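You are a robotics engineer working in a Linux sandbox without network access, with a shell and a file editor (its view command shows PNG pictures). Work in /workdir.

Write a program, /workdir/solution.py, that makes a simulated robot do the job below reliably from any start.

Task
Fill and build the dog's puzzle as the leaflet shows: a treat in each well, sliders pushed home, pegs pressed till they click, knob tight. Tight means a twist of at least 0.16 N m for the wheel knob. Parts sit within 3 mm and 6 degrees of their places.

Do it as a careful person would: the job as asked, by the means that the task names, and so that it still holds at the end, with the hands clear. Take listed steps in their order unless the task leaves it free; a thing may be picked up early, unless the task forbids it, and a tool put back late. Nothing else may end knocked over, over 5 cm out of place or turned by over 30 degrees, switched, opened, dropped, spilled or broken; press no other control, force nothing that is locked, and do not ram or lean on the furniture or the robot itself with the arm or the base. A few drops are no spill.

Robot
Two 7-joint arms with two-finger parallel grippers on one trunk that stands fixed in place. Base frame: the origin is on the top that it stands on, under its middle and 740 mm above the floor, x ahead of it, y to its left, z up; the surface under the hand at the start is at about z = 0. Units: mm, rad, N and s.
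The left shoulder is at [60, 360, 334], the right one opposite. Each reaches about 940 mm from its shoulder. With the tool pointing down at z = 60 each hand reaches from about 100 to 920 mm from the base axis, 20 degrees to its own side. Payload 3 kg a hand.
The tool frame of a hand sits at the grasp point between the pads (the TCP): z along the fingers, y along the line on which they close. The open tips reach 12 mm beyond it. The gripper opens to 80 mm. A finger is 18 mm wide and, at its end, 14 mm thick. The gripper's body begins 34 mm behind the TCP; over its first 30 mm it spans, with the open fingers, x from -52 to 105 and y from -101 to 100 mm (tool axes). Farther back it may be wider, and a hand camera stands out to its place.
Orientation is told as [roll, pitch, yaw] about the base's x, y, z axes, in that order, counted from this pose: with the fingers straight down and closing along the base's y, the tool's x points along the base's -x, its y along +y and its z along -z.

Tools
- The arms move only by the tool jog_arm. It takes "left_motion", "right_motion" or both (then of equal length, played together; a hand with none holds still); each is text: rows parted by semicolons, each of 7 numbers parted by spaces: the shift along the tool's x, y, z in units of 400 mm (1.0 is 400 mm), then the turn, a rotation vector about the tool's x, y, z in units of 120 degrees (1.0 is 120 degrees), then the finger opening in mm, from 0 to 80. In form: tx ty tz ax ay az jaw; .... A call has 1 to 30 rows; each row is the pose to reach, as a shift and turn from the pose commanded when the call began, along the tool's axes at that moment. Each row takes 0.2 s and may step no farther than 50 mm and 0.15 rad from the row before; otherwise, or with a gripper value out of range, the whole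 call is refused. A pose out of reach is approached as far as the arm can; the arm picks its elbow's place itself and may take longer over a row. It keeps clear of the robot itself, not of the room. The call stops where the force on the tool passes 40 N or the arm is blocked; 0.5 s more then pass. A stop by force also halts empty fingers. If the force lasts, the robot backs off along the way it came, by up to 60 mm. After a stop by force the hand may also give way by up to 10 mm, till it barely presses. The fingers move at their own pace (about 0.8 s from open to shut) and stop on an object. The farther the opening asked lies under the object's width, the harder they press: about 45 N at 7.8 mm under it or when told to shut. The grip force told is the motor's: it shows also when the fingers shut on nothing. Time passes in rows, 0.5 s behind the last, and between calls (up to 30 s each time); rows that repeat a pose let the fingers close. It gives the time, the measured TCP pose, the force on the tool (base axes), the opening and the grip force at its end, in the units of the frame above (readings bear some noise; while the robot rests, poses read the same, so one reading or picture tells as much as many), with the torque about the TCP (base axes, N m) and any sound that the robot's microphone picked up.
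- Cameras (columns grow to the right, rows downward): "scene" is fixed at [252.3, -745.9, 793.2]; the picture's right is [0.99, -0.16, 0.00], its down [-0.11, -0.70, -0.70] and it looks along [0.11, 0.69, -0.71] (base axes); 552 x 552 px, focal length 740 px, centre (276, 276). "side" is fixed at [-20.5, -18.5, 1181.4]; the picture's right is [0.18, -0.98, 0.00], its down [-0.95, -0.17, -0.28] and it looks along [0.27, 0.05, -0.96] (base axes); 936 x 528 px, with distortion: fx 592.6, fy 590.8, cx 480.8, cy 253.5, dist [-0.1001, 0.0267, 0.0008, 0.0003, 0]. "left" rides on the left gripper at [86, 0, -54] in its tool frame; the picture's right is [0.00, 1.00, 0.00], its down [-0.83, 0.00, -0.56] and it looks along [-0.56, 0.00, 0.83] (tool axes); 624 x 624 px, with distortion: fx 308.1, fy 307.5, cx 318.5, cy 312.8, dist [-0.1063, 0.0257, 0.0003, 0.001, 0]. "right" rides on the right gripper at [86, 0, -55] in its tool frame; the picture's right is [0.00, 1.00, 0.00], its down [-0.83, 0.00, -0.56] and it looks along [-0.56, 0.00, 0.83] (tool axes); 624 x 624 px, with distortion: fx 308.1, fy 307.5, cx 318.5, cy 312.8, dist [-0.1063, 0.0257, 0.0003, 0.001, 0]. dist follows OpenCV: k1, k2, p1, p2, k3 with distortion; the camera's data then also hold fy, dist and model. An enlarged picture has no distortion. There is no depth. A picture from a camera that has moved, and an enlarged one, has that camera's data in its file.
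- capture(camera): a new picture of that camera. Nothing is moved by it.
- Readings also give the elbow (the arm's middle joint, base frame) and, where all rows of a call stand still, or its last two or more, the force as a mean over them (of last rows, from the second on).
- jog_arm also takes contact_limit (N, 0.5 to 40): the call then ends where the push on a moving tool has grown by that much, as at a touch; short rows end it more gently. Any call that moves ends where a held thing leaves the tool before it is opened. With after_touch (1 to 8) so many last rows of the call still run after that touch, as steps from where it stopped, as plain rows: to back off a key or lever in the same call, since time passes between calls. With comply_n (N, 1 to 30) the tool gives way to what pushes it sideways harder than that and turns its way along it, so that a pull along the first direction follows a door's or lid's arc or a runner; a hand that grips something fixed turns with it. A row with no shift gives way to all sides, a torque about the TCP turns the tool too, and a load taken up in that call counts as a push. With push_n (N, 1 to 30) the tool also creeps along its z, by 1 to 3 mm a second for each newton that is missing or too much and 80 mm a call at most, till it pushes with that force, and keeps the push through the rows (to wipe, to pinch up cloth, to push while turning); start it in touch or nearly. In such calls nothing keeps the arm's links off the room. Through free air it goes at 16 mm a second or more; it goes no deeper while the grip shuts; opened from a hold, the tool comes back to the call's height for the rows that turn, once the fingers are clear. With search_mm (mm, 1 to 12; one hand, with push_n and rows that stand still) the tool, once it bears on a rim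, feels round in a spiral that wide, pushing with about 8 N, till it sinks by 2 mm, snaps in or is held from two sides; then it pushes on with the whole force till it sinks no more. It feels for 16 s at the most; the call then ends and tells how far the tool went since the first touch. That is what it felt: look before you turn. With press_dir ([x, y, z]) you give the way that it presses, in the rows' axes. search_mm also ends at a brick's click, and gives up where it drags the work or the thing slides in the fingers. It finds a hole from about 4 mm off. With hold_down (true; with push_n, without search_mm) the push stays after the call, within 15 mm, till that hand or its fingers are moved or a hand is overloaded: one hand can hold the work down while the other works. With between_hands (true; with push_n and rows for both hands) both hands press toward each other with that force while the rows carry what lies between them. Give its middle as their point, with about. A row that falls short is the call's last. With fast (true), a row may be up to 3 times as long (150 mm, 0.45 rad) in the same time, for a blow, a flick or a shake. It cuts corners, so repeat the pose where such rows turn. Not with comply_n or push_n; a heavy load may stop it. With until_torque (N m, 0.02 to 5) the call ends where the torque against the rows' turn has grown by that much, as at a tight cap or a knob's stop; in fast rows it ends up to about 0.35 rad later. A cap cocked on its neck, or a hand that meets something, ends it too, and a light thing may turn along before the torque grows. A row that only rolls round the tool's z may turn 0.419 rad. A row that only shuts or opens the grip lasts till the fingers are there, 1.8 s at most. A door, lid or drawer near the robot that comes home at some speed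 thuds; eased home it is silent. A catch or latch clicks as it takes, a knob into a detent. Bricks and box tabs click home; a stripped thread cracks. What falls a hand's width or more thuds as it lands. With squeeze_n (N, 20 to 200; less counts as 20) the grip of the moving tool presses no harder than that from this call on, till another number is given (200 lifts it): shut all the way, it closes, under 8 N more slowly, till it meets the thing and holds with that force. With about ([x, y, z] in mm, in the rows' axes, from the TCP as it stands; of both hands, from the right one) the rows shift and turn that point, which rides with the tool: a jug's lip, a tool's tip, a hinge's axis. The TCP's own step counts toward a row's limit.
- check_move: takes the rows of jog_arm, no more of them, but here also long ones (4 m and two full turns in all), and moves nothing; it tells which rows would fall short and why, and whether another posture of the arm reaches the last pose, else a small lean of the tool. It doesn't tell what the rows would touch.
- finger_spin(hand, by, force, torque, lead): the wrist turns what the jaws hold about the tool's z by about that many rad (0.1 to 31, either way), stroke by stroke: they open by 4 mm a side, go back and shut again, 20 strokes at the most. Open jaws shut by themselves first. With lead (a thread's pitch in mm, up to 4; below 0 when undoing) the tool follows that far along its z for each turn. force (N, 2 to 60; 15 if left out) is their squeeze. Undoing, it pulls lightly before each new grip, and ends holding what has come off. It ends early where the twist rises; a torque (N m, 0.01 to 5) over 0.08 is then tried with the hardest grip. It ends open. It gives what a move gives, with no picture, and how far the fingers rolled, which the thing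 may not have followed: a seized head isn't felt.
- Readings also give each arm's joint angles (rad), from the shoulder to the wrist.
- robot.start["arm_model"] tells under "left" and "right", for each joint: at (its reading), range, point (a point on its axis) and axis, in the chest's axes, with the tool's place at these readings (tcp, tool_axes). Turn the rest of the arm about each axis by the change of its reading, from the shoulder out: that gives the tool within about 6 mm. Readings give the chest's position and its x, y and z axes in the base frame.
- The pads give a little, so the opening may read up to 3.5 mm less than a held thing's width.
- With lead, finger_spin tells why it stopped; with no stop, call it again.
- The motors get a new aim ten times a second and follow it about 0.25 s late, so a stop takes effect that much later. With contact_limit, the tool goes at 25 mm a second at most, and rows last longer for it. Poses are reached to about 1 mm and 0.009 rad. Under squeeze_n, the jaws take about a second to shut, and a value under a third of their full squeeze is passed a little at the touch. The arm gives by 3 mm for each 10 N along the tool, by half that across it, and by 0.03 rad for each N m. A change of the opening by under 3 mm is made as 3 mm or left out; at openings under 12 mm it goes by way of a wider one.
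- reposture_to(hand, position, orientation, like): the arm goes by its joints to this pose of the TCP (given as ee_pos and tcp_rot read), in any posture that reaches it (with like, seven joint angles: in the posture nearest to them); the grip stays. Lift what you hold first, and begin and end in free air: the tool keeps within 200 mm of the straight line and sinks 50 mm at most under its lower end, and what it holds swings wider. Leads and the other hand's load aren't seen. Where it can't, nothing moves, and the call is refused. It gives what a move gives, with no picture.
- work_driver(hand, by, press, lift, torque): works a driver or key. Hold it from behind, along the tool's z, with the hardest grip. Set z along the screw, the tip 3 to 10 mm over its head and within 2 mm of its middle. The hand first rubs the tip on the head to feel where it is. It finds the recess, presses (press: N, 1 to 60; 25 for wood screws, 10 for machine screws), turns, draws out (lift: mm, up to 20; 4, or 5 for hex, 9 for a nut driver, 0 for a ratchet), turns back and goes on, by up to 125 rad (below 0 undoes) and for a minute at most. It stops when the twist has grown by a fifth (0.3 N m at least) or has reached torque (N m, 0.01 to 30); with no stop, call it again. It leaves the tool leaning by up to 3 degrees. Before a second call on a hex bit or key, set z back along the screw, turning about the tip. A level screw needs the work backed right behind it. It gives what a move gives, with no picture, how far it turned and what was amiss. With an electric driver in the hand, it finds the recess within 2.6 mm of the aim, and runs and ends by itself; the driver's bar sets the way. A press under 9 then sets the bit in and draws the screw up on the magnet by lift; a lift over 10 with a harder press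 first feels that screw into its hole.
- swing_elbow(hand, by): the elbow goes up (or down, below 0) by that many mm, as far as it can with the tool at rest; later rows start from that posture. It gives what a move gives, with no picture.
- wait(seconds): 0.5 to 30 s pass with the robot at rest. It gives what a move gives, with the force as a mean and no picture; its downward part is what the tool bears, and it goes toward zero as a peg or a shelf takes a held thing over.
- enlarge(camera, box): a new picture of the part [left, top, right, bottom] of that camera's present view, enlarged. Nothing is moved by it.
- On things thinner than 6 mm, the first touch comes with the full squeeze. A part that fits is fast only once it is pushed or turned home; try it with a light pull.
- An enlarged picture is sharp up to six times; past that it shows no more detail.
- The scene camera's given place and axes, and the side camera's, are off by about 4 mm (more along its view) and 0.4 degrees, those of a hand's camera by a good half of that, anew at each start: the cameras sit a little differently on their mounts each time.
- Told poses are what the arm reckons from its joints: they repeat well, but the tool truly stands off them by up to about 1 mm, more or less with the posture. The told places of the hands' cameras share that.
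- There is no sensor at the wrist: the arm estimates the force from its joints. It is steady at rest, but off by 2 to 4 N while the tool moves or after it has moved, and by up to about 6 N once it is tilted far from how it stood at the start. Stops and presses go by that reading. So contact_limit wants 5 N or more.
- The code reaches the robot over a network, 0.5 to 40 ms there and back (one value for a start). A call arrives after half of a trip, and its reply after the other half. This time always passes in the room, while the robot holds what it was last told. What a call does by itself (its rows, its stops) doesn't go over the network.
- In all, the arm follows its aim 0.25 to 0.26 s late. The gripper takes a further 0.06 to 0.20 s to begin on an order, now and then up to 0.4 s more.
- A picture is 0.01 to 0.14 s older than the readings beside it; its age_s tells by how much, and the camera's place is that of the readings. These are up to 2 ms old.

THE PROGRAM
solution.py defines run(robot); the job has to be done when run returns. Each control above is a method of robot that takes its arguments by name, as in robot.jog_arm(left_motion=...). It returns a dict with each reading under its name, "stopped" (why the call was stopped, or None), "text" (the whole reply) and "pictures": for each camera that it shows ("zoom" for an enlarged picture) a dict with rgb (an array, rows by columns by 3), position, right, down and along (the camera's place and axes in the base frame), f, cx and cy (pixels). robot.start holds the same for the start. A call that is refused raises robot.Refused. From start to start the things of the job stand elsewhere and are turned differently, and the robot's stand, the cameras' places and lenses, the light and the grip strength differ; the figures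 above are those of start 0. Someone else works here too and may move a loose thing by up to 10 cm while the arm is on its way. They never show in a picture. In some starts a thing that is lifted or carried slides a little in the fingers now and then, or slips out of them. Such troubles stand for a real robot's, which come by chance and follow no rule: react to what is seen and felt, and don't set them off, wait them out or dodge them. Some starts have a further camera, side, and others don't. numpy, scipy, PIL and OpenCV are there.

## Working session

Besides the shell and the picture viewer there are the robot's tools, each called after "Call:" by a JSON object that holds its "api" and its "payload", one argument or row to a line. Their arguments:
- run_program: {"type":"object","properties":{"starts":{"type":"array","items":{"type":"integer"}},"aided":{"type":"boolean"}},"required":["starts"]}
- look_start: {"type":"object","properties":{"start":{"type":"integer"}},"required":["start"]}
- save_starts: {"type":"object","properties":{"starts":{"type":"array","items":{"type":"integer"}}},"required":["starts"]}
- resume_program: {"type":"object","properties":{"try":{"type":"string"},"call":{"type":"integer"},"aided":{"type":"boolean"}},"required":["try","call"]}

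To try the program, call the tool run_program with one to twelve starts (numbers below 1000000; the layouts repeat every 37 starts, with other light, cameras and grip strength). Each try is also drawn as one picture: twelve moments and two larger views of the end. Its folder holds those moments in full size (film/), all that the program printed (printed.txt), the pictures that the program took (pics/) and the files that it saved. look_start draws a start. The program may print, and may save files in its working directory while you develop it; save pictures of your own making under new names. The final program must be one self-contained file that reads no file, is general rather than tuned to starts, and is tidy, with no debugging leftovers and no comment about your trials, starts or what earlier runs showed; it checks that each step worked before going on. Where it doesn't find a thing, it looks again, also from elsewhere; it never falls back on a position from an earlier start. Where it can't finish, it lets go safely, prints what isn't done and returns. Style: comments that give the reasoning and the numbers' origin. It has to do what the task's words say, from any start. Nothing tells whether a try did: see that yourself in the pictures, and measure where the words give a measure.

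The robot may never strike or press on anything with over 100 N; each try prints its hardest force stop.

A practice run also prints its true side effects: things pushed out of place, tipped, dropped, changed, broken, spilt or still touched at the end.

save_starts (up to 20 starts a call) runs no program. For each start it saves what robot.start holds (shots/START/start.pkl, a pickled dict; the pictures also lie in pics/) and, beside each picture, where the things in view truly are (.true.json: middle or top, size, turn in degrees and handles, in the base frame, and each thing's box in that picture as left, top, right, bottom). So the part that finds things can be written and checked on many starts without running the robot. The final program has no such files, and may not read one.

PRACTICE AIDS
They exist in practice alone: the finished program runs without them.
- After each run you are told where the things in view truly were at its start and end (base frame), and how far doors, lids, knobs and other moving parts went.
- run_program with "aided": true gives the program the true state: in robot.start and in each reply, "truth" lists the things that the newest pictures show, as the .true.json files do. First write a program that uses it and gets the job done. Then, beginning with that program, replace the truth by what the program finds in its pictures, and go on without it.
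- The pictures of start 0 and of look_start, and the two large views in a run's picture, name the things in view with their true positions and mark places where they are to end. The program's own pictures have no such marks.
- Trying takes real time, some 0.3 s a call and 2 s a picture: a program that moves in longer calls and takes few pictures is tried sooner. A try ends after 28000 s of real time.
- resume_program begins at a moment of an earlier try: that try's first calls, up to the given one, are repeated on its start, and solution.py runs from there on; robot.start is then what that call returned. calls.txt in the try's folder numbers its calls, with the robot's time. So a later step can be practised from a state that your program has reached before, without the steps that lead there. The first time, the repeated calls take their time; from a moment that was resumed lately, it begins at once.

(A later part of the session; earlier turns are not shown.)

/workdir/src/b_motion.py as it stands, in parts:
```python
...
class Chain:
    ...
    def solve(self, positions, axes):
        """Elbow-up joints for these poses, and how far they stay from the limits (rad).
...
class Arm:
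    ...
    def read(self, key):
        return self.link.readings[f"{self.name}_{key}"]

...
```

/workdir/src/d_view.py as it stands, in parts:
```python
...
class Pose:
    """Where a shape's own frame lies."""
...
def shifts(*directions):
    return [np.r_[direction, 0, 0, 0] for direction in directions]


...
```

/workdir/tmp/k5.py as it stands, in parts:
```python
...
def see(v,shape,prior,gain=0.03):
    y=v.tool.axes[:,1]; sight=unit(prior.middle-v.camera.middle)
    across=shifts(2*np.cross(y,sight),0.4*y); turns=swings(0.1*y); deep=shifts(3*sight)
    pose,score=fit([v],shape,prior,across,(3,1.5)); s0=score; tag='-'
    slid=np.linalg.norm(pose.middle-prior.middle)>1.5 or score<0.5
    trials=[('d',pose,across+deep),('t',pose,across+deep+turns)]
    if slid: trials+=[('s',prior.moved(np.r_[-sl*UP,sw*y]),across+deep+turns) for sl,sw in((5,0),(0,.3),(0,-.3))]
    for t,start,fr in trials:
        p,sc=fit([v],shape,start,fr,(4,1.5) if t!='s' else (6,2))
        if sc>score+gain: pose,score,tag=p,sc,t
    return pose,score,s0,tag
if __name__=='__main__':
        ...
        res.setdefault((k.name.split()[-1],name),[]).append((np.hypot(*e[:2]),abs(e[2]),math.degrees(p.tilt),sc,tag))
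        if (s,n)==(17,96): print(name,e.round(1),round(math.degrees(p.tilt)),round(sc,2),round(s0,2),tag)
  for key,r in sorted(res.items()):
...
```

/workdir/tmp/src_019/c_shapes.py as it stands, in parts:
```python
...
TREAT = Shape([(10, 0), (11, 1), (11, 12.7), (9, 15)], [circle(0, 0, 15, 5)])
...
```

View /workdir/tmp/o.png

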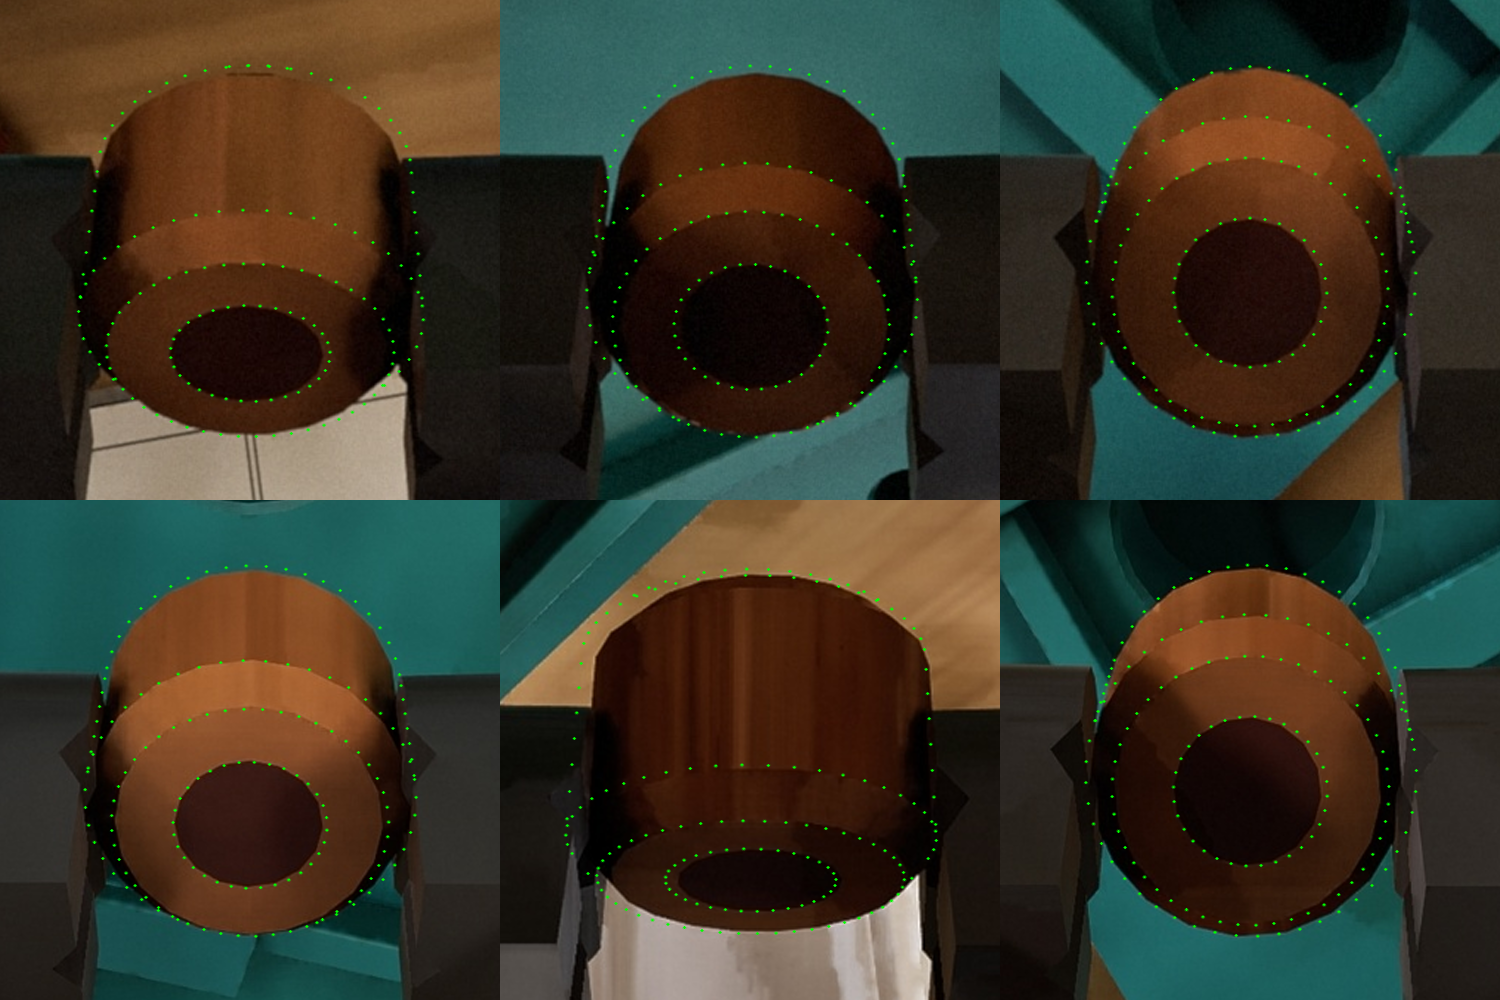

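```bash
cd /workdir/tmp; python3 - <<'E'
s=open('k5.py').read()
s=s.replace("    across=shifts(2*np.cross","    S=np.eye(3)-(1-v.gap/22)*np.outer(y,y)*(shape is TREAT); prior=Pose(prior.middle,S@prior.axes)\n    across=shifts(2*np.cross").replace("return pose,score,s0,tag","return Pose(pose.middle,np.linalg.solve(S,pose.axes)),score,s0,tag")
s=s.replace("if (s,n)==(17,96): print(","if (s,n)==(17,96) or (name=='true' and np.linalg.norm(e)>2): print(s,n,k.name,")
open('k5.py','w').write(s)
E
python3 k5.py | grep -v "^('co\|^('wh"
```

```text
0 130 treat true [-2.1 -1.7 -0.9] 0 0.83 0.79 d
2 116 slider true [-0.8 -0.4 -5.1] 0 0.79 0.64 d
9 39 treat true [ 1.  -2.7 -0.1] 1 0.82 0.78 t
9 126 slider true [-0.2  2.  -0.3] 2 0.81 0.68 t
17 96 treat true [-6.4 -2.1 -0.5] 0 0.83 0.78 d
17 96 treat deep+5 [-4.8 -1.2 -0.5] 0 0.82 0.82 -
17 96 treat deep-5 [3.2 1.9 1. ] 0 0.82 0.79 d
17 96 treat up4 [-6.3 -2.  -0.5] 0 0.83 0.77 d
17 96 treat tilt12 [ 0.   0.1 -0.4] 12 0.76 0.76 -
('slider', 'deep+5') 5 xy [0.8 1.9 2.6] z [0.9 5.1] tilt [0. 4. 5.] sc [0.73 0.78] s-dt-
('slider', 'deep-5') 5 xy [0.8 1.9 2. ] z [0.8 4.8] tilt [2. 4. 5.] sc [0.74 0.76] ttdt-
('slider', 'tilt12') 5 xy [1.4 2.5 3.1] z [0.9 6.3] tilt [ 5. 16. 24.] sc [0.73 0.76] tsttt
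('slider', 'true') 5 xy [0.9 1.6 2. ] z [0.6 5.1] tilt [0. 4. 5.] sc [0.74 0.8 ] td-td
('slider', 'up4') 5 xy [0.9 1.6 2. ] z [0.9 5.1] tilt [0. 4. 5.] sc [0.74 0.81] tddtd
('treat', 'deep+5') 27 xy [1.2 3.  5. ] z [0.9 3.8] tilt [0. 0. 2.] sc [0.66 0.85] ddtdddddddtdddtddddddd-dd-d
('treat', 'deep-5') 27 xy [1.  2.6 3.7] z [0.9 2.9] tilt [0. 1. 2.] sc [0.77 0.85] dttddddtddddddtdddddddddddd
('treat', 'tilt12') 27 xy [0.9 2.2 6.1] z [0.7 5.1] tilt [12. 14. 15.] sc [0.64 0.77] t-t-ttd-ttttt-ttts-tt-tt---
('treat', 'true') 27 xy [0.8 2.3 6.7] z [0.4 1.6] tilt [0. 1. 2.] sc [0.78 0.84] --td-td---d---t---d--d-t-dd
('treat', 'up4') 27 xy [1.2 4.8 8.7] z [1.1 5.2] tilt [0. 2. 6.] sc [0.55 0.84] dtdddttdd-ds-dtdddddddddtdt
```

```bash
cd /workdir; wc -l src/*.py; cat src/a_head.py src/b_motion.py
```

```text
    79 src/a_head.py
   260 src/b_motion.py
   134 src/c_shapes.py
   265 src/d_view.py
    60 src/e_colour.py
   152 src/f_find.py
   208 src/g_scene.py
   350 src/h_plan.py
   342 src/i_worker.py
   346 src/j_job.py
  2196 total
"""Fills and builds the dog's treat puzzle in the order of its leaflet.

Units are mm, rad, N and s. Things are found with the two hand cameras only, since the fixed
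cameras stand too far off for fits of a millimetre and the side camera may be missing.
"""
import contextlib
import math
from dataclasses import dataclass, replace

import cv2
import numpy as np
from scipy import ndimage
from scipy.spatial.transform import Rotation

UP = np.array([0.0, 0.0, 1.0])


class Trouble(Exception):
    """A step did not go as planned; the caller looks again and tries anew."""


class Misfit(Trouble):
    """A hand holds its load in a way that won't do; it has to be set down and taken again."""


# ---------------------------------------------------------------------------------------------
# Small geometry
# ---------------------------------------------------------------------------------------------

FINGERS_DOWN = np.diag([-1.0, 1.0, -1.0])  # the tool's axes at roll = pitch = yaw = 0


def turn(rotvec):
    return Rotation.from_rotvec(rotvec).as_matrix()


def rotvec_of(matrix):
    return Rotation.from_matrix(matrix).as_rotvec()


def turn_z(angle):
    c, s = math.cos(angle), math.sin(angle)
    return np.array([[c, -s, 0.0], [s, c, 0.0], [0.0, 0.0, 1.0]])


def attitude(yaw, lean=0.0):
    """Tool axes with the closing line level. A lean above 0 raises the camera's side."""
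    c, s = math.cos(lean), math.sin(lean)
    return turn_z(yaw) @ np.array([[c, 0.0, s], [0.0, 1.0, 0.0], [-s, 0.0, c]]) @ FINGERS_DOWN


def yaw_and_lean(axes):
    yaw = math.atan2(-axes[0, 1], axes[1, 1])
    along = turn_z(-yaw) @ axes[:, 2]
    return yaw, math.atan2(-along[0], -along[2])


def wrap(angle, period=2 * math.pi):
    return (angle + period / 2) % period - period / 2


def unit(vector):
    return np.asarray(vector, float) / np.linalg.norm(vector)


def level(angle):
    """The level direction at this angle from the base's x."""
    return np.array([math.cos(angle), math.sin(angle), 0.0])


def heading(vector):
    return math.atan2(vector[1], vector[0])


def apart(a, b):
    """Distance as seen from above."""
    return math.hypot(a[0] - b[0], a[1] - b[1])


# ---------------------------------------------------------------------------------------------
# The arms
# ---------------------------------------------------------------------------------------------

WRIST = 207.0  # from the TCP back to the wrist, by the arm model
OUT_OF_REACH = "out of reach"


class Chain:
    """One arm's kinematics, from robot.start["arm_model"], for many poses at a time."""

    def __init__(self, model, chest):
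        self.at = np.array(model["at"])
        self.limits = np.array(model["range"])
        self.points = np.array(model["point"]) + chest
        self.axes = np.array([unit(axis) for axis in model["axis"]])
        self.tcp = np.array(model["tcp"]) + chest
        self.tool = Rotation.from_matrix(np.array(model["tool_axes"]).T).as_matrix()
        self.shoulder = self.points[1]
        self.sense = np.sign(self.axes[0, 2])  # the two arms count their roll joints oppositely

    def forward(self, joints):
        """TCP, tool axes, and a point on and the direction of each joint's axis."""
        count = len(joints)
        spin, shift = np.tile(np.eye(3), (count, 1, 1)), np.zeros((count, 3))
        points, axes = np.zeros((count, 7, 3)), np.zeros((count, 7, 3))
        for i in range(7):
            points[:, i] = spin @ self.points[i] + shift
            axes[:, i] = spin @ self.axes[i]
            spin = spin @ turn(np.outer(joints[:, i] - self.at[i], self.axes[i]))
            shift = points[:, i] - spin @ self.points[i]
        return spin @ self.tcp + shift, spin @ self.tool, points, axes

    def solve(self, positions, axes):
        """Elbow-up joints for these poses, and how far they stay from the limits (rad).

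        The third joint is held at 0, which keeps the elbow at its highest. A pose that is
        not reached gets a margin of -1.
        """
        positions, axes = np.reshape(positions, (-1, 3)), np.reshape(axes, (-1, 3, 3))
        wrists = positions - WRIST * axes[:, :, 2]
        bearing = np.arctan2(wrists[:, 1] - self.shoulder[1], wrists[:, 0] - self.shoulder[0])
        yaws = np.arctan2(-axes[:, 0, 1], axes[:, 1, 1])
        middle = self.limits[6].mean()
        joints = np.tile([0.0, 0.2, 0.0, 2.2, 0.0, 0.8, 0.0], (len(positions), 1))
        joints[:, 0] = self.sense * bearing
        joints[:, 6] = wrap(self.sense * (bearing - yaws) - middle) + middle
        free = [0, 1, 3, 4, 5, 6]
        for _ in range(14):
            tcp, tool, points, lines = self.forward(joints)
            miss = np.hstack([(positions - tcp) / 300, rotvec_of(axes @ tool.transpose(0, 2, 1))])
            jacobian = np.concatenate([np.cross(lines, tcp[:, None] - points) / 300, lines], 2)
            jacobian = jacobian[:, free]
            normal = jacobian @ jacobian.transpose(0, 2, 1) + 1e-3 * np.eye(6)
            step = np.linalg.solve(normal, jacobian @ miss[:, :, None])[:, :, 0]
            joints[:, free] += step / np.maximum(1, np.abs(step).max(1) / 0.5)[:, None]
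        margin = np.minimum(joints - self.limits[:, 0], self.limits[:, 1] - joints).min(1)
        # An elbow under 0.55 rad is close to stretched (0.47), where the arm turns sluggish.
        margin = np.minimum(margin, joints[:, 3] - 0.55)
        return joints, np.where(np.linalg.norm(miss, axis=1) < 0.004, margin, -1.0)

    def strain(self, joints):
        """How likely the robot is to balk at these postures: 0 for easy ones, about 1 for bad.

        The bounds are where check_move begins to object: the wrist close to the mast or to the
        other arm's shoulder, bent across the forearm, or rolled far round while it reaches over
        to the other side, where the robot swings the elbow into the mast to spare the last joint.
        """
        tcp, _, points, _ = self.forward(joints)
        arm = np.stack([points[:, [3, 5]].mean(1), points[:, 5], points[:, 6], tcp], 1)[..., :2]
        mast = np.linalg.norm(arm, axis=2).min(1)
        other = np.linalg.norm(arm[:, 1:3] - self.shoulder[:2] * [1, -1], axis=2).min(1)
        across = np.interp(joints[:, 0], (0.3, 0.8), (0, 1))
        return (np.interp(mast, (60, 130), (1, 0)) + np.interp(other, (195, 245), (1, 0))
                + np.interp(abs(joints[:, 4]), (1.0, 2.0), (0, 0.6))
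                + np.interp(joints[:, 6], (-2.6, -1.9), (1, 0)) * across)


class Arm:
    """Moves one hand to poses in the base frame and keeps track of what it was told."""

    def __init__(self, link, name):
        self.link, self.name = link, name
        start = link.robot.start
        self.chain = Chain(start["arm_model"][name], np.array(start["chest position"]))
        self.jaw = float(np.clip(self.gap, 0, 80))
        self.aim, self.aim_axes = self.position, self.axes
        self.unsure = False

    def read(self, key):
        return self.link.readings[f"{self.name}_{key}"]

    @property
    def position(self):
        return np.array(self.read("ee_pos"), float)

    @property
    def axes(self):
        return Rotation.from_euler("xyz", self.read("tcp_rot")).as_matrix() @ FINGERS_DOWN

    @property
    def gap(self):
        return self.read("finger_gap")

    @property
    def joints(self):
        return np.array(self.read("joint angles"), float)

    @property
    def twist(self):
        """How far the shoulder or the wrist is turned out of the posture that plans assume."""
        return max(abs(self.joints[2]), abs(self.joints[4]) - 0.8)

    def rows(self, poses):
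        lines = []
        for position, axes, jaw in poses:
            shift = self.aim_axes.T @ (position - self.aim) / 400
            swing = rotvec_of(self.aim_axes.T @ axes) / math.radians(120)
            lines.append(" ".join(f"{value:.6f}" for value in (*shift, *swing, jaw)))
        return {f"{self.name}_motion": "; ".join(lines)}

    def track(self, share=1.0):
        """Rows count from the commanded pose, which isn't told: estimate it from readings."""
        self.aim = self.aim + share * (self.position - self.aim)
        self.aim_axes = turn(share * rotvec_of(self.axes @ self.aim_axes.T)) @ self.aim_axes

    def call(self, tool, **arguments):
        """A tool that moves this hand by itself."""
        reply = self.link.call(tool, hand=self.name, **arguments)
        self.track()
        self.unsure = True
        return reply

    def play(self, poses, touching=False, **options):
        """Runs the poses as rows. The reply's "stopped" also tells of a row that fell short."""
        for first in range(0, len(poses), 30):
            part = poses[first:first + 30]
            reply = dict(self.link.call("jog_arm", **self.rows(part), **options))
            self.aim, self.aim_axes, self.jaw = part[-1]
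            if OUT_OF_REACH in reply["text"]:
                reply["stopped"] = reply["stopped"] or OUT_OF_REACH
            if reply["stopped"] or "push_n" in options or "comply_n" in options:
                self.track()
                self.unsure = True
            elif not touching:
                # In free air a reading scatters by about 0.4 mm round the commanded pose.
                strayed = np.linalg.norm(self.position - self.aim) > 1.2
                self.track(1.0 if self.unsure or strayed else 0.3)
                self.unsure = False
            if reply["stopped"]:
                break
        return reply

    def straight(self, position=None, axes=None, jaw=None, step=40.0, swing=0.14):
        """Poses along a straight line from the aim, in steps of at most step and swing."""
        position = self.aim if position is None else np.asarray(position, float)
        spin = np.zeros(3) if axes is None else rotvec_of(axes @ self.aim_axes.T)
        jaw = self.jaw if jaw is None else jaw
        shift = position - self.aim
        count = max(1, math.ceil(max(np.linalg.norm(shift) / step, np.linalg.norm(spin) / swing)))
        return [(self.aim + shift * k / count, turn(spin * k / count) @ self.aim_axes, jaw)
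                for k in range(1, count + 1)]

    def go(self, position=None, axes=None, jaw=None, step=40.0, hold=0, **options):
        poses = self.straight(position, axes, jaw, step)
        return self.play(poses + poses[-1:] * hold, **options)

    def polar(self, position, axes, joints):
        """A pose as the wrist's radius and bearing from the shoulder, height, roll and lean."""
        yaw, lean = yaw_and_lean(axes)
        away = position - WRIST * axes[:, 2] - self.chain.shoulder
        roll = -self.chain.sense * joints[6]  # roughly; it tells which way round the wrist is
        return np.array([math.hypot(away[0], away[1]), heading(away), position[2],
                         roll + wrap(yaw - heading(away) - roll), lean])

    def pose_at(self, polar):
        radius, bearing, height, roll, lean = polar
        axes = attitude(bearing + roll, lean)
        position = self.chain.shoulder + radius * level(bearing) + WRIST * axes[:, 2]
        position[2] = height
        return position, axes

    def corners(self, goal, height, inset):
        """The corners of a way to the goal: up, round the shoulder at this height, and down.

        Going round the shoulder keeps the wrist within its turn and the elbow from folding
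        shut, which it does with the wrist nearer than about 320 mm. The inset (rad) swings the
        corners forward, away from the mast, and stands the tool upright between them.
        """
        ends = [self.polar(self.aim, self.aim_axes, self.joints),
                self.polar(goal.middle, goal.axes, self.chain.solve(goal.middle, goal.axes)[0][0])]
        vias = [end.copy() for end in ends if height]
        for via in vias:
            via[0], via[2] = np.clip(via[0], 340, 770), max(via[2], height)
            if inset:
                via[1], via[4] = via[1] - np.clip(via[1], -inset, inset), 0
        return [ends[0], *vias, ends[1]]

    def route(self, corners, pace):
        """Poses through the corners; pace is the share of the longest fast rows."""
        poses = []
        if abs(self.aim_axes[2, 1]) > 0.03:  # the corners have the closing line level
            poses = [pose[:2] for pose in self.straight(*self.pose_at(corners[0]))]
        for a, b in zip(corners, corners[1:]):
            change = b - a
            angle = math.hypot(change[1] + change[3], change[4])
            swing = WRIST * math.hypot((change[1] + change[3]) * max(abs(a[4]), abs(b[4])),
                                       change[4])
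            length = math.hypot(change[0], change[1] * max(a[0], b[0]), change[2]) + swing
            count = math.ceil(max(length / 150, angle / 0.45) / pace - 0.02)
            poses += [self.pose_at(a + change * k / count) for k in range(1, count + 1)]
        return poses or [self.pose_at(corners[-1])]

    def falls_short(self, poses):
        """Whether check_move, which also knows the robot's own body, objects to these poses."""
        picks = np.unique(np.linspace(0, len(poses) - 1, 30).astype(int))
        reply = self.link.robot.check_move(**self.rows([poses[k] for k in picks]))
        return "fall short" in reply["text"]

    def raise_elbow(self):
        """The elbow drifts sideways over many moves; it is put back up before it gets far."""
        joints, margin = self.chain.solve(self.position, self.axes)
        if margin[0] > 0.03:
            elbows = self.chain.forward(np.array([joints[0], self.joints]))[2][:, 3]
            if np.linalg.norm(elbows[0] - elbows[1]) > 110:
                self.call("swing_elbow", by=float(elbows[0][2] - elbows[1][2]))

    def untwist(self):
        """Goes by the joints into the elbow-up posture, high over the table and straight ahead.

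        The robot refuses to change its posture by much at once, so this takes small steps:
        first up, then round, then the wrist. The upper arm keeps a slant, as its roll can't be
        steered while it stands upright.
        """
        slant = math.copysign(0.35, self.joints[1])
        home = np.array([0, slant, 0, 1.5, 0, math.pi - 1.5 - slant, 0])
        for group in ([1, 3], [0, 2], [4, 5, 6]):
            start, goal = self.joints, self.joints
            goal[group] = home[group]
            steps = np.linspace(start, goal, math.ceil(abs(goal - start).max() / 0.4) + 1)[1:]
            for joints, position, axes in zip(steps, *self.chain.forward(steps)[:2]):
                orientation = Rotation.from_matrix(axes @ FINGERS_DOWN).as_euler("xyz")
                with contextlib.suppress(self.link.robot.Refused):  # the next step may get through
                    self.call("reposture_to", position=position.tolist(),
                              orientation=orientation.tolist(), like=joints.tolist())


class Link:
    """The robot, with its latest readings."""

    def __init__(self, robot):
        self.robot = robot
        self.readings = dict(robot.start)

    def call(self, tool, **arguments):
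        reply = getattr(self.robot, tool)(**arguments)
        self.readings.update(reply)
        return reply
```

```bash
cd /workdir; cat src/c_shapes.py src/d_view.py
```

```text
# ---------------------------------------------------------------------------------------------
# Shapes. The sizes are measured in enlarged pictures, against the table top at z = 0.
# ---------------------------------------------------------------------------------------------

ANGLES = np.arange(96) * 2 * math.pi / 96
RADIAL = np.stack([np.cos(ANGLES), np.sin(ANGLES), 0 * ANGLES], 1)


def oblong(half_x, half_y, corner):
    """A rectangle with rounded corners, as its radius at each of the ANGLES."""
    low, high = np.zeros(len(ANGLES)), np.full(len(ANGLES), half_x + half_y)
    for _ in range(20):
        radius = (low + high) / 2
        over = np.abs(radius[:, None] * RADIAL[:, :2]) - [half_x - corner, half_y - corner]
        outside = np.linalg.norm(np.maximum(over, 0), axis=1) > corner
        low, high = np.where(outside, low, radius), np.where(outside, radius, high)
    return low


def circle(x, y, z, radius):
    """An edge on a level face, as points and tangents."""
    radial = RADIAL[::3]
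    return np.array([x, y, z]) + radius * radial, np.cross(UP, radial)


def segment(start, end):
    start, end = np.array(start, float), np.array(end, float)
    shares = np.linspace(0.05, 0.95, max(3, int(np.linalg.norm(end - start) / 6)))[:, None]
    return start + shares * (end - start), np.tile(unit(end - start), (len(shares), 1))


class Shape:
    """A solid stacked from level outlines (radius, height), with marks on its upper faces.

    Its own frame has z along its axis and the origin at half its height, or else at its foot.
    """

    def __init__(self, outlines, marks=(), window=None, centred=True):
        self.radii = np.array([np.broadcast_to(radius, ANGLES.shape) for radius, _ in outlines])
        heights = np.array([height for _, height in outlines], float)
        self.height, self.radius = heights[-1], self.radii.max()
        origin = self.height / 2 * centred * UP
        self.levels = heights - origin[2]
        self.rings = self.radii[:, :, None] * RADIAL + self.levels[:, None, None] * UP
        self.hull = self.rings.reshape(-1, 3)
        self.slices = [self.rings[k:k + 2].reshape(-1, 3) for k in np.flatnonzero(np.diff(heights))]
        self.window = None if window is None else window[0] - origin
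        around = np.roll(self.rings, -1, 1) - self.rings
        around /= np.linalg.norm(around, axis=2, keepdims=True)
        upward = self.rings[1:] - self.rings[:-1]
        faces = np.cross(around[:-1] + around[1:], upward)
        faces /= np.linalg.norm(faces, axis=2, keepdims=True)
        lids = np.tile(UP, (1, len(ANGLES), 1))
        stack = np.concatenate([-lids, faces, lids])
        middles = (self.rings + np.roll(self.rings, -1, 1)) / 2
        # Each edge point: place, tangent, the normals of the faces that meet there, and
        # whether it shows from any side (a crease or a mark) or only as part of the outline.
        edges = [(middles[k, ::2], around[k, ::2], stack[k, ::2], stack[k + 1, ::2], True)
                 for k in range(len(outlines))]
        for k, face in enumerate(faces):
            count = int((self.levels[k + 1] - self.levels[k]) / 1.5)
            for share in (np.arange(count) + 0.5) / max(count, 1):
                edges.append((self.rings[k] + share * upward[k], upward[k], face,
                              np.roll(face, 1, 0), False))
        for points, tangents in [*marks, *([window] if window else [])]:
            top = np.tile(UP, (len(points), 1))
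            edges.append((points - origin, tangents, top, top, True))
        self.points, self.tangents, self.left, self.right = (
            np.concatenate([edge[k] for edge in edges]) for k in range(4))
        self.tangents /= np.linalg.norm(self.tangents, axis=1, keepdims=True)
        self.sharp = np.concatenate([np.full(len(edge[0]), edge[4]) for edge in edges])

    def contains(self, points):
        """Whether the points lie at least 0.4 mm deep in the solid."""
        z = points[..., 2]
        row = np.interp(z + 0.4, self.levels + 1e-6 * np.arange(len(self.levels)),
                        np.arange(len(self.levels)))
        column = np.arctan2(points[..., 1], points[..., 0]) % (2 * math.pi) / ANGLES[1]
        radius = ndimage.map_coordinates(self.radii, [row, column], order=1, mode="nearest")
        return (self.levels[0] + 0.4 < z) & (z < self.levels[-1] - 0.4) & (
            np.hypot(points[..., 0], points[..., 1]) < radius - 0.4)

    def edges(self, eye):
        """The edge points that an eye (own frame) sees, and their tangents."""
        sight = eye - self.points
        left, right = (np.einsum("ij,ij->i", face, sight) > 0 for face in (self.left, self.right))
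        chosen = np.flatnonzero((left != right) | (self.sharp & left))
        sight = sight[chosen] / np.linalg.norm(sight[chosen], axis=1, keepdims=True)
        steps = np.linspace(1.5, 1.3 * self.height, 10)[:, None, None]
        chosen = chosen[~self.contains(self.points[chosen] + steps * sight).any(0)]
        return self.points[chosen], self.tangents[chosen]


BOARD_TOP = 31.0
WELL_FLOOR = 8.5
POST = (0.0, 40.0)
POST_TOP = 75.0
CONE_WELLS = {"red": (-54.0, -64.0), "yellow": (0.0, -64.0), "blue": (54.0, -64.0)}
WHEEL_WELLS = [(0.0, 71.0), (-26.8, 24.5), (26.8, 24.5)]
CHANNELS = (-118.0, 118.0)  # x of the sliders' channels, which run along the board's y
SLIDER_HOME, PEG_HOLE = 62.0, -8.0  # y in a channel
WELLS = WHEEL_WELLS + [(x, SLIDER_HOME) for x in CHANNELS] + list(CONE_WELLS.values())
WINDOW = 33.7  # from the wheel's middle to its window's, along the wheel's y


def board_marks():
    marks = [circle(x, y, BOARD_TOP - 0.8, 15) for x, y in WELLS]
    for x, y in CONE_WELLS.values():
        marks += [circle(x, y, BOARD_TOP, radius) for radius in (19.3, 23.5)]
    for x in CHANNELS:
        marks.append(circle(x, PEG_HOLE, BOARD_TOP - 0.8, 4.8))
        for side in (-1, 1):
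            marks += [segment((x + side * off, -91, 37.5), (x + side * off, 4, 37.5))
                      for off in (20.6, 26)]
            marks += [segment((x + side * off, 5, 40.6), (x + side * off, 88, 40.6))
                      for off in (15.3, 26)]
    return marks


BOARD = Shape([(oblong(155, 105, 14), 0), (oblong(155, 105, 14), BOARD_TOP - 0.6),
               (oblong(154.5, 104.5, 13.5), BOARD_TOP)], board_marks(), centred=False)
TREAT = Shape([(10, 0), (11, 1), (11, 12.7), (9, 15)], [circle(0, 0, 15, 5)])
WHEEL = Shape([(50.6, 0), (50.6, 5.3), (14.9, 5.3), (14.9, 20.7), (14, 22)],
              [circle(0, 0, 22, 5.1)], window=circle(0, WINDOW, 5.3, 12.2))
COLLAR = Shape([(11, 0), (12, 1), (12, 8), (11, 9)], [circle(0, 0, 9, 5.4)])
KNOB = Shape([(10, 0), (10, 3), (16.8, 3), (16.8, 16.2), (15.4, 19)])
SLIDER = Shape([(oblong(20, 22, 5.9), 0), (oblong(20, 22, 5.9), 6), (oblong(7, 12.8, 2), 6),
                (oblong(7, 12.8, 2), 25.5), (oblong(5.8, 11.6, 1), 27)])
PEG = Shape([(3.5, 0), (5, 2.2), (5, 12), (9, 12), (9, 29), (7, 32)])
CONE = Shape([(13.5, 0), (13.5, 7), (19, 7), (19, 10), (10.9, 25), (10.9, 38), (7.8, 41)])
PAD = Shape([(oblong(110, 55, 1), 0), (oblong(110, 55, 1), 8.5)])
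RACK = Shape([(oblong(60, 14, 1), 0), (oblong(60, 14, 1), 20)])


# ---------------------------------------------------------------------------------------------
# Pictures, and fitting a shape's edges to them
# ---------------------------------------------------------------------------------------------

def box(xs, ys, zs):
    return np.array([[x, y, z] for x in xs for y in ys for z in zs], float)


def finger_blocks(gap):
    """Corner points of the fingers' parts in the tool frame, for an opening."""
    blocks = []
    for side in (-1, 1):
        for block in (box((-9, 9), (0.5, 14), (-9, 11.5)),
                      np.vstack([box((-9, 9), (6, 16), (-9,)), box((-11, 11), (12, 28), (-36,))])):
            blocks.append((block + [0, gap / 2, 0]) * [1, side, 1])
    return blocks


@dataclass
class Pose:
    """Where a shape's own frame lies."""
    middle: np.ndarray
    axes: np.ndarray

    def to_base(self, points):
        return self.middle + np.asarray(points, float) @ self.axes.T

    def to_own(self, points):
        return (points - self.middle) @ self.axes

    def moved(self, twist):
        return Pose(self.middle + twist[:3], turn(twist[3:]) @ self.axes)

    def seen_from(self, other):
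        return Pose(other.to_own(self.middle), other.axes.T @ self.axes)

    def carried_by(self, other):
        return Pose(other.to_base(self.middle), other.axes @ self.axes)

    @property
    def tilt(self):
        return math.acos(np.clip(self.axes[2, 2], -1, 1))

    @property
    def yaw(self):
        return heading(self.axes[:, 0])


class View:
    """A hand camera's picture, with the hand's pose and, once it is known, the camera's seat."""

    def __init__(self, picture, tool, gap, seat=None):
        self.rgb, self.tool, self.gap = picture["rgb"], tool, gap
        self.focal = np.array([picture["f"], picture.get("fy") or picture["f"]], float)
        self.centre = np.array([picture["cx"], picture["cy"]], float)
        self.dist = np.zeros(5) if picture.get("dist") is None else np.array(picture["dist"])
        self.camera = Pose(np.array(picture["position"]) if seat is None else tool.to_base(seat),
                           np.array([picture[key] for key in ("right", "down", "along")]).T)
        # Logarithms make an edge count alike in light and shade; the 12 damps the grain in the
        # dark. Red against green counts double, as it parts the treats from the wood.
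        red, green, blue = np.log(self.rgb.astype(np.float32) + 12).transpose(2, 0, 1)
        tones = np.dstack([(red + 2 * green + blue) / 4, 2 * (red - green), blue - green])
        self.tones = cv2.GaussianBlur(tones, (0, 0), 0.8)
        self.free = self.beside_the_hand()
        self.labels = None  # each pixel's material, once the wood's tone is known

    def project(self, points):
        own = self.camera.to_own(np.asarray(points, float))
        x, y = np.moveaxis(own[..., :2] / np.maximum(own[..., 2:], 1), -1, 0)
        k1, k2, p1, p2, k3 = self.dist
        r2 = np.minimum(x * x + y * y, 3.0)  # the lens model holds up to the picture's corners
        gain = 1 + r2 * (k1 + r2 * (k2 + r2 * k3))
        bent = np.stack([x * gain + 2 * p1 * x * y + p2 * (r2 + 2 * x * x),
                         y * gain + p1 * (r2 + 2 * y * y) + 2 * p2 * x * y], -1)
        return self.centre + self.focal * bent

    def on_level(self, pixels, height):
        """Where the rays of these pixels meet a height."""
        bent = ((np.reshape(pixels, (-1, 1, 2)) - self.centre) / self.focal).astype(float)
        flat = cv2.undistortPoints(bent, np.eye(3), self.dist)[:, 0]
        rays = np.hstack([flat, np.ones((len(flat), 1))]) @ self.camera.axes.T
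        return self.camera.middle + rays * (
            (height - self.camera.middle[2]) / np.minimum(rays[:, 2:], -1e-3))

    def scale(self, point):
        """Pixels for a millimetre at this point."""
        return self.focal[0] / max(self.camera.to_own(point)[2], 30)

    def cover(self, mask, points, value=1):
        """Paints the outline of a convex body into a mask."""
        pixels = np.clip(self.project(points), -5000, 5000).astype(np.float32)
        cv2.fillConvexPoly(mask, np.round(cv2.convexHull(pixels) * 8).astype(np.int32), value,
                           shift=3)

    def beside_the_hand(self):
        mask = np.ones(self.rgb.shape[:2], np.uint8)
        for block in finger_blocks(self.gap):
            self.cover(mask, self.tool.to_base(block), 0)
        mask[max(0, int(self.project(self.tool.to_base([22, 40, -34]))[1])):] = 0  # the palm
        size = 2 * round(1.5 * self.scale(self.tool.middle)) + 1
        return cv2.erode(mask, np.ones((size, size), np.uint8), borderValue=1)

    def sample(self, image, pixels):
        """Image values at pixels (any array that ends in 2); 0 outside the picture."""
        grid = np.ascontiguousarray(pixels, np.float32).reshape(-1, pixels.shape[-2], 2)
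        values = cv2.remap(image, grid, None, cv2.INTER_LINEAR)
        return values.reshape(pixels.shape[:-1] + image.shape[2:])

    def shows(self, points):
        return self.sample(self.free, self.project(np.atleast_2d(points))) > 0


class Probes:
    """Lines across a shape's predicted edges in one view, with the edge strength along them."""

    COUNT = 41

    def __init__(self, view, shape, pose, reach, covers=(), above=-20.0):
        own, tangents = shape.edges(pose.to_own(view.camera.middle))
        points = pose.to_base(own)
        pixels = view.project(points)
        along = view.project(points + 0.1 * tangents @ pose.axes.T) - pixels
        along /= np.linalg.norm(along, axis=1, keepdims=True) + 1e-9
        free = view.free.copy()
        free[:4], free[-4:], free[:, :4], free[:, -4:] = 0, 0, 0, 0
        for body in covers:
            view.cover(free, body, 0)
        seen = (view.sample(free, pixels) > 0) & (points[:, 2] > above)
        self.view = view
        self.own, self.points, self.pixels = own[seen], points[seen], pixels[seen]
        self.normals = along[seen, ::-1] * [-1, 1]
        self.step = max(0.4, 2 * reach * view.scale(pose.middle) / (self.COUNT - 1))
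        self.strength = np.zeros((0, self.COUNT))
        if seen.any():
            self.strength = self.measure(along[seen], free)

    def measure(self, along, free):
        offsets = (np.arange(self.COUNT) - self.COUNT // 2) * self.step
        lines = self.pixels[:, None] + offsets[:, None] * self.normals[:, None]
        tones = sum(self.view.sample(self.view.tones, lines + side * along[:, None])
                    for side in (-1.5, 0, 1.5)) / 3
        slope = np.linalg.norm(np.gradient(tones, axis=1), axis=2) / min(self.step, 1.5)
        slope *= self.view.sample(free, lines) > 0
        # Each clear edge becomes a peak near 1, whatever its contrast; the wood's grain and
        # the picture's noise, with slopes of about 0.01 a pixel, stay low.
        nearby = ndimage.maximum_filter1d(slope, 2 * math.ceil(3 / self.step) + 1, axis=1)
        return (slope / (nearby + 1e-6)) ** 2 * nearby ** 2 / (nearby ** 2 + 0.025 ** 2)

    def rates(self, middle, twists):
        """How many steps each edge point moves along its line for each twist."""
        shifts = twists[:, None, :3] + np.cross(twists[:, None, 3:], self.points - middle)
        moved = self.view.project(self.points + 0.01 * shifts) - self.pixels
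        return np.einsum("kij,ij->ik", moved, self.normals) / (0.01 * self.step)

    def nearest_peaks(self, width):
        """Offset (steps) and strength of the edge within this many pixels of the prediction."""
        middle, rows = self.COUNT // 2, np.arange(len(self.strength))
        closeness = np.exp(-0.5 * ((np.arange(self.COUNT) - middle) * self.step / width) ** 2)
        index = np.clip((self.strength * closeness).argmax(1), 1, self.COUNT - 2)
        for _ in range(3):
            before, at, after = (self.strength[rows, index + k] for k in (-1, 0, 1))
            index = np.clip(index + (after > at) - (before > np.maximum(at, after)), 1,
                            self.COUNT - 2)
        before, at, after = (self.strength[rows, index + k] for k in (-1, 0, 1))
        fraction = np.clip((before - after) / (2 * np.minimum(before - 2 * at + after, -1e-6)),
                           -1, 1)
        return index + fraction - middle, at * closeness[index]


def shifts(*directions):
    return [np.r_[direction, 0, 0, 0] for direction in directions]


def swings(*directions):
    return [np.r_[0, 0, 0, direction] for direction in directions]


def vote(strength, rates, spread, random):
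    """The change of pose that most edge points agree on, by narrowing random draws."""
    rows, middle = np.arange(len(strength)), strength.shape[1] // 2
    mean = np.zeros(rates.shape[1])
    for blur in (2.0, 1.4, 1.0, 0.6):
        smooth = ndimage.gaussian_filter1d(strength, blur, axis=1)
        smooth[:, [0, -1]] = smooth.mean()
        draws = random.multivariate_normal(mean, spread, 300, method="cholesky")
        draws[0] = mean
        index = np.clip(np.rint(draws @ rates.T).astype(int) + middle, 0, 2 * middle)
        scores = smooth[rows, index].mean(1) - 0.002 * (draws ** 2).sum(1)
        best = draws[np.argsort(-scores)[:25]]
        mean = best[:4].mean(0)
        spread = 0.1 * spread + (best - mean).T @ (best - mean) / len(best)
    return mean


def fit(views, shape, pose, twists, reaches=(5.0, 2.0), covers=(), above=-20.0):
    """Moves the pose along the twists (each one likely step) till its edges meet the pictures'.

    Edges behind the covers (convex bodies) or sunk below a height are left out. Gives the pose
    and a score from 0 to 1: the share of edge points that lie on an edge.
    """
    twists, random = np.array(twists, float), np.random.default_rng(0)
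    for reach in (*reaches, None, None):
        probes = [Probes(view, shape, pose, reach or 1.5, covers, above) for view in views]
        rates = np.vstack([p.rates(pose.middle, twists) for p in probes if len(p.points)]
                          or [np.zeros((0, len(twists)))])
        if len(rates) < 20:
            return pose, 0.0
        if reach:
            spread = np.linalg.inv(rates.T @ rates / len(rates) / 6 ** 2 + np.eye(len(twists)))
            change = vote(np.vstack([p.strength for p in probes]), rates, spread, random)
        else:
            peaks = [p.nearest_peaks(max(1.2, 0.35 * p.view.scale(pose.middle))) for p in probes]
            offsets, weights = (np.concatenate(part) for part in zip(*peaks))
            weighted = rates.T * weights
            change = np.linalg.solve(weighted @ rates + 4 * np.eye(len(twists)), weighted @ offsets)
        pose = pose.moved(change @ twists)
    return pose, float(weights.mean())


X_AXIS, Y_AXIS = np.eye(3)[:2]
LEVEL_FREEDOM = shifts(3 * X_AXIS, 3 * Y_AXIS) + swings(0.02 * UP)


def fit_board(views, board, covers=()):
    """The board's pose and score near a guess.

    A board that is shifted along its rails still matches half of its edges, so a fit that
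    isn't plainly good is begun again from all round.
    """
    best = fit(views, BOARD, board, LEVEL_FREEDOM, (6, 2), covers)
    for angle in np.arange(8) * math.pi / 4:
        if best[1] < 0.68:
            start = Pose(board.middle + 10 * level(angle), board.axes)
            trial = fit(views, BOARD, start, LEVEL_FREEDOM, (8, 3), covers)
            best = trial if trial[1] > best[1] + 0.02 else best
    return best


class OpenFingers:
    """The edges that a hand's camera sees of its own fingers, wide open (tool frame)."""

    ENDS = np.array([[(7.3, 50.2, -4.6), (7.3, 50.2, 10.8)], [(7.3, 41, 10.9), (7.3, 50, 10.9)],
                     [(7.3, 55.5, -4.6), (7.3, 55.5, 10.8)], [(7.3, 56.9, -4.6), (7.3, 65.9, -17.8)],
                     [(7.3, 48.9, -4.6), (-10.7, 48.9, -4.6)],
                     [(-10.7, 41, -4.1), (-10.7, 48, -4.1)],
                     [(-10.7, 48.6, -4.6), (-10.7, 57, -20.8)]])

    def edges(self, _eye):
        lines = np.vstack([self.ENDS, self.ENDS * [1, -1, 1]])
        return (np.vstack([np.linspace(a, b, 11)[1:-1] for a, b in lines]),
                np.repeat([unit(b - a) for a, b in lines], 9, axis=0))


def camera_seat(view):
    """Where the camera sits in the tool's frame.

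    Its told place is off by about 2 mm. Measured against the fingers, most of the error of its
    told axes drops out as well, since the work is about as far off as they are.
    """
    view.free[:] = 1
    tool, score = fit([view], OpenFingers(), view.tool, shifts(*2.5 * view.tool.axes.T), (7, 3, 1.5))
    if score < 0.6:
        raise Trouble("a camera doesn't make out its own fingers")
    return tool.to_own(view.camera.middle)
```

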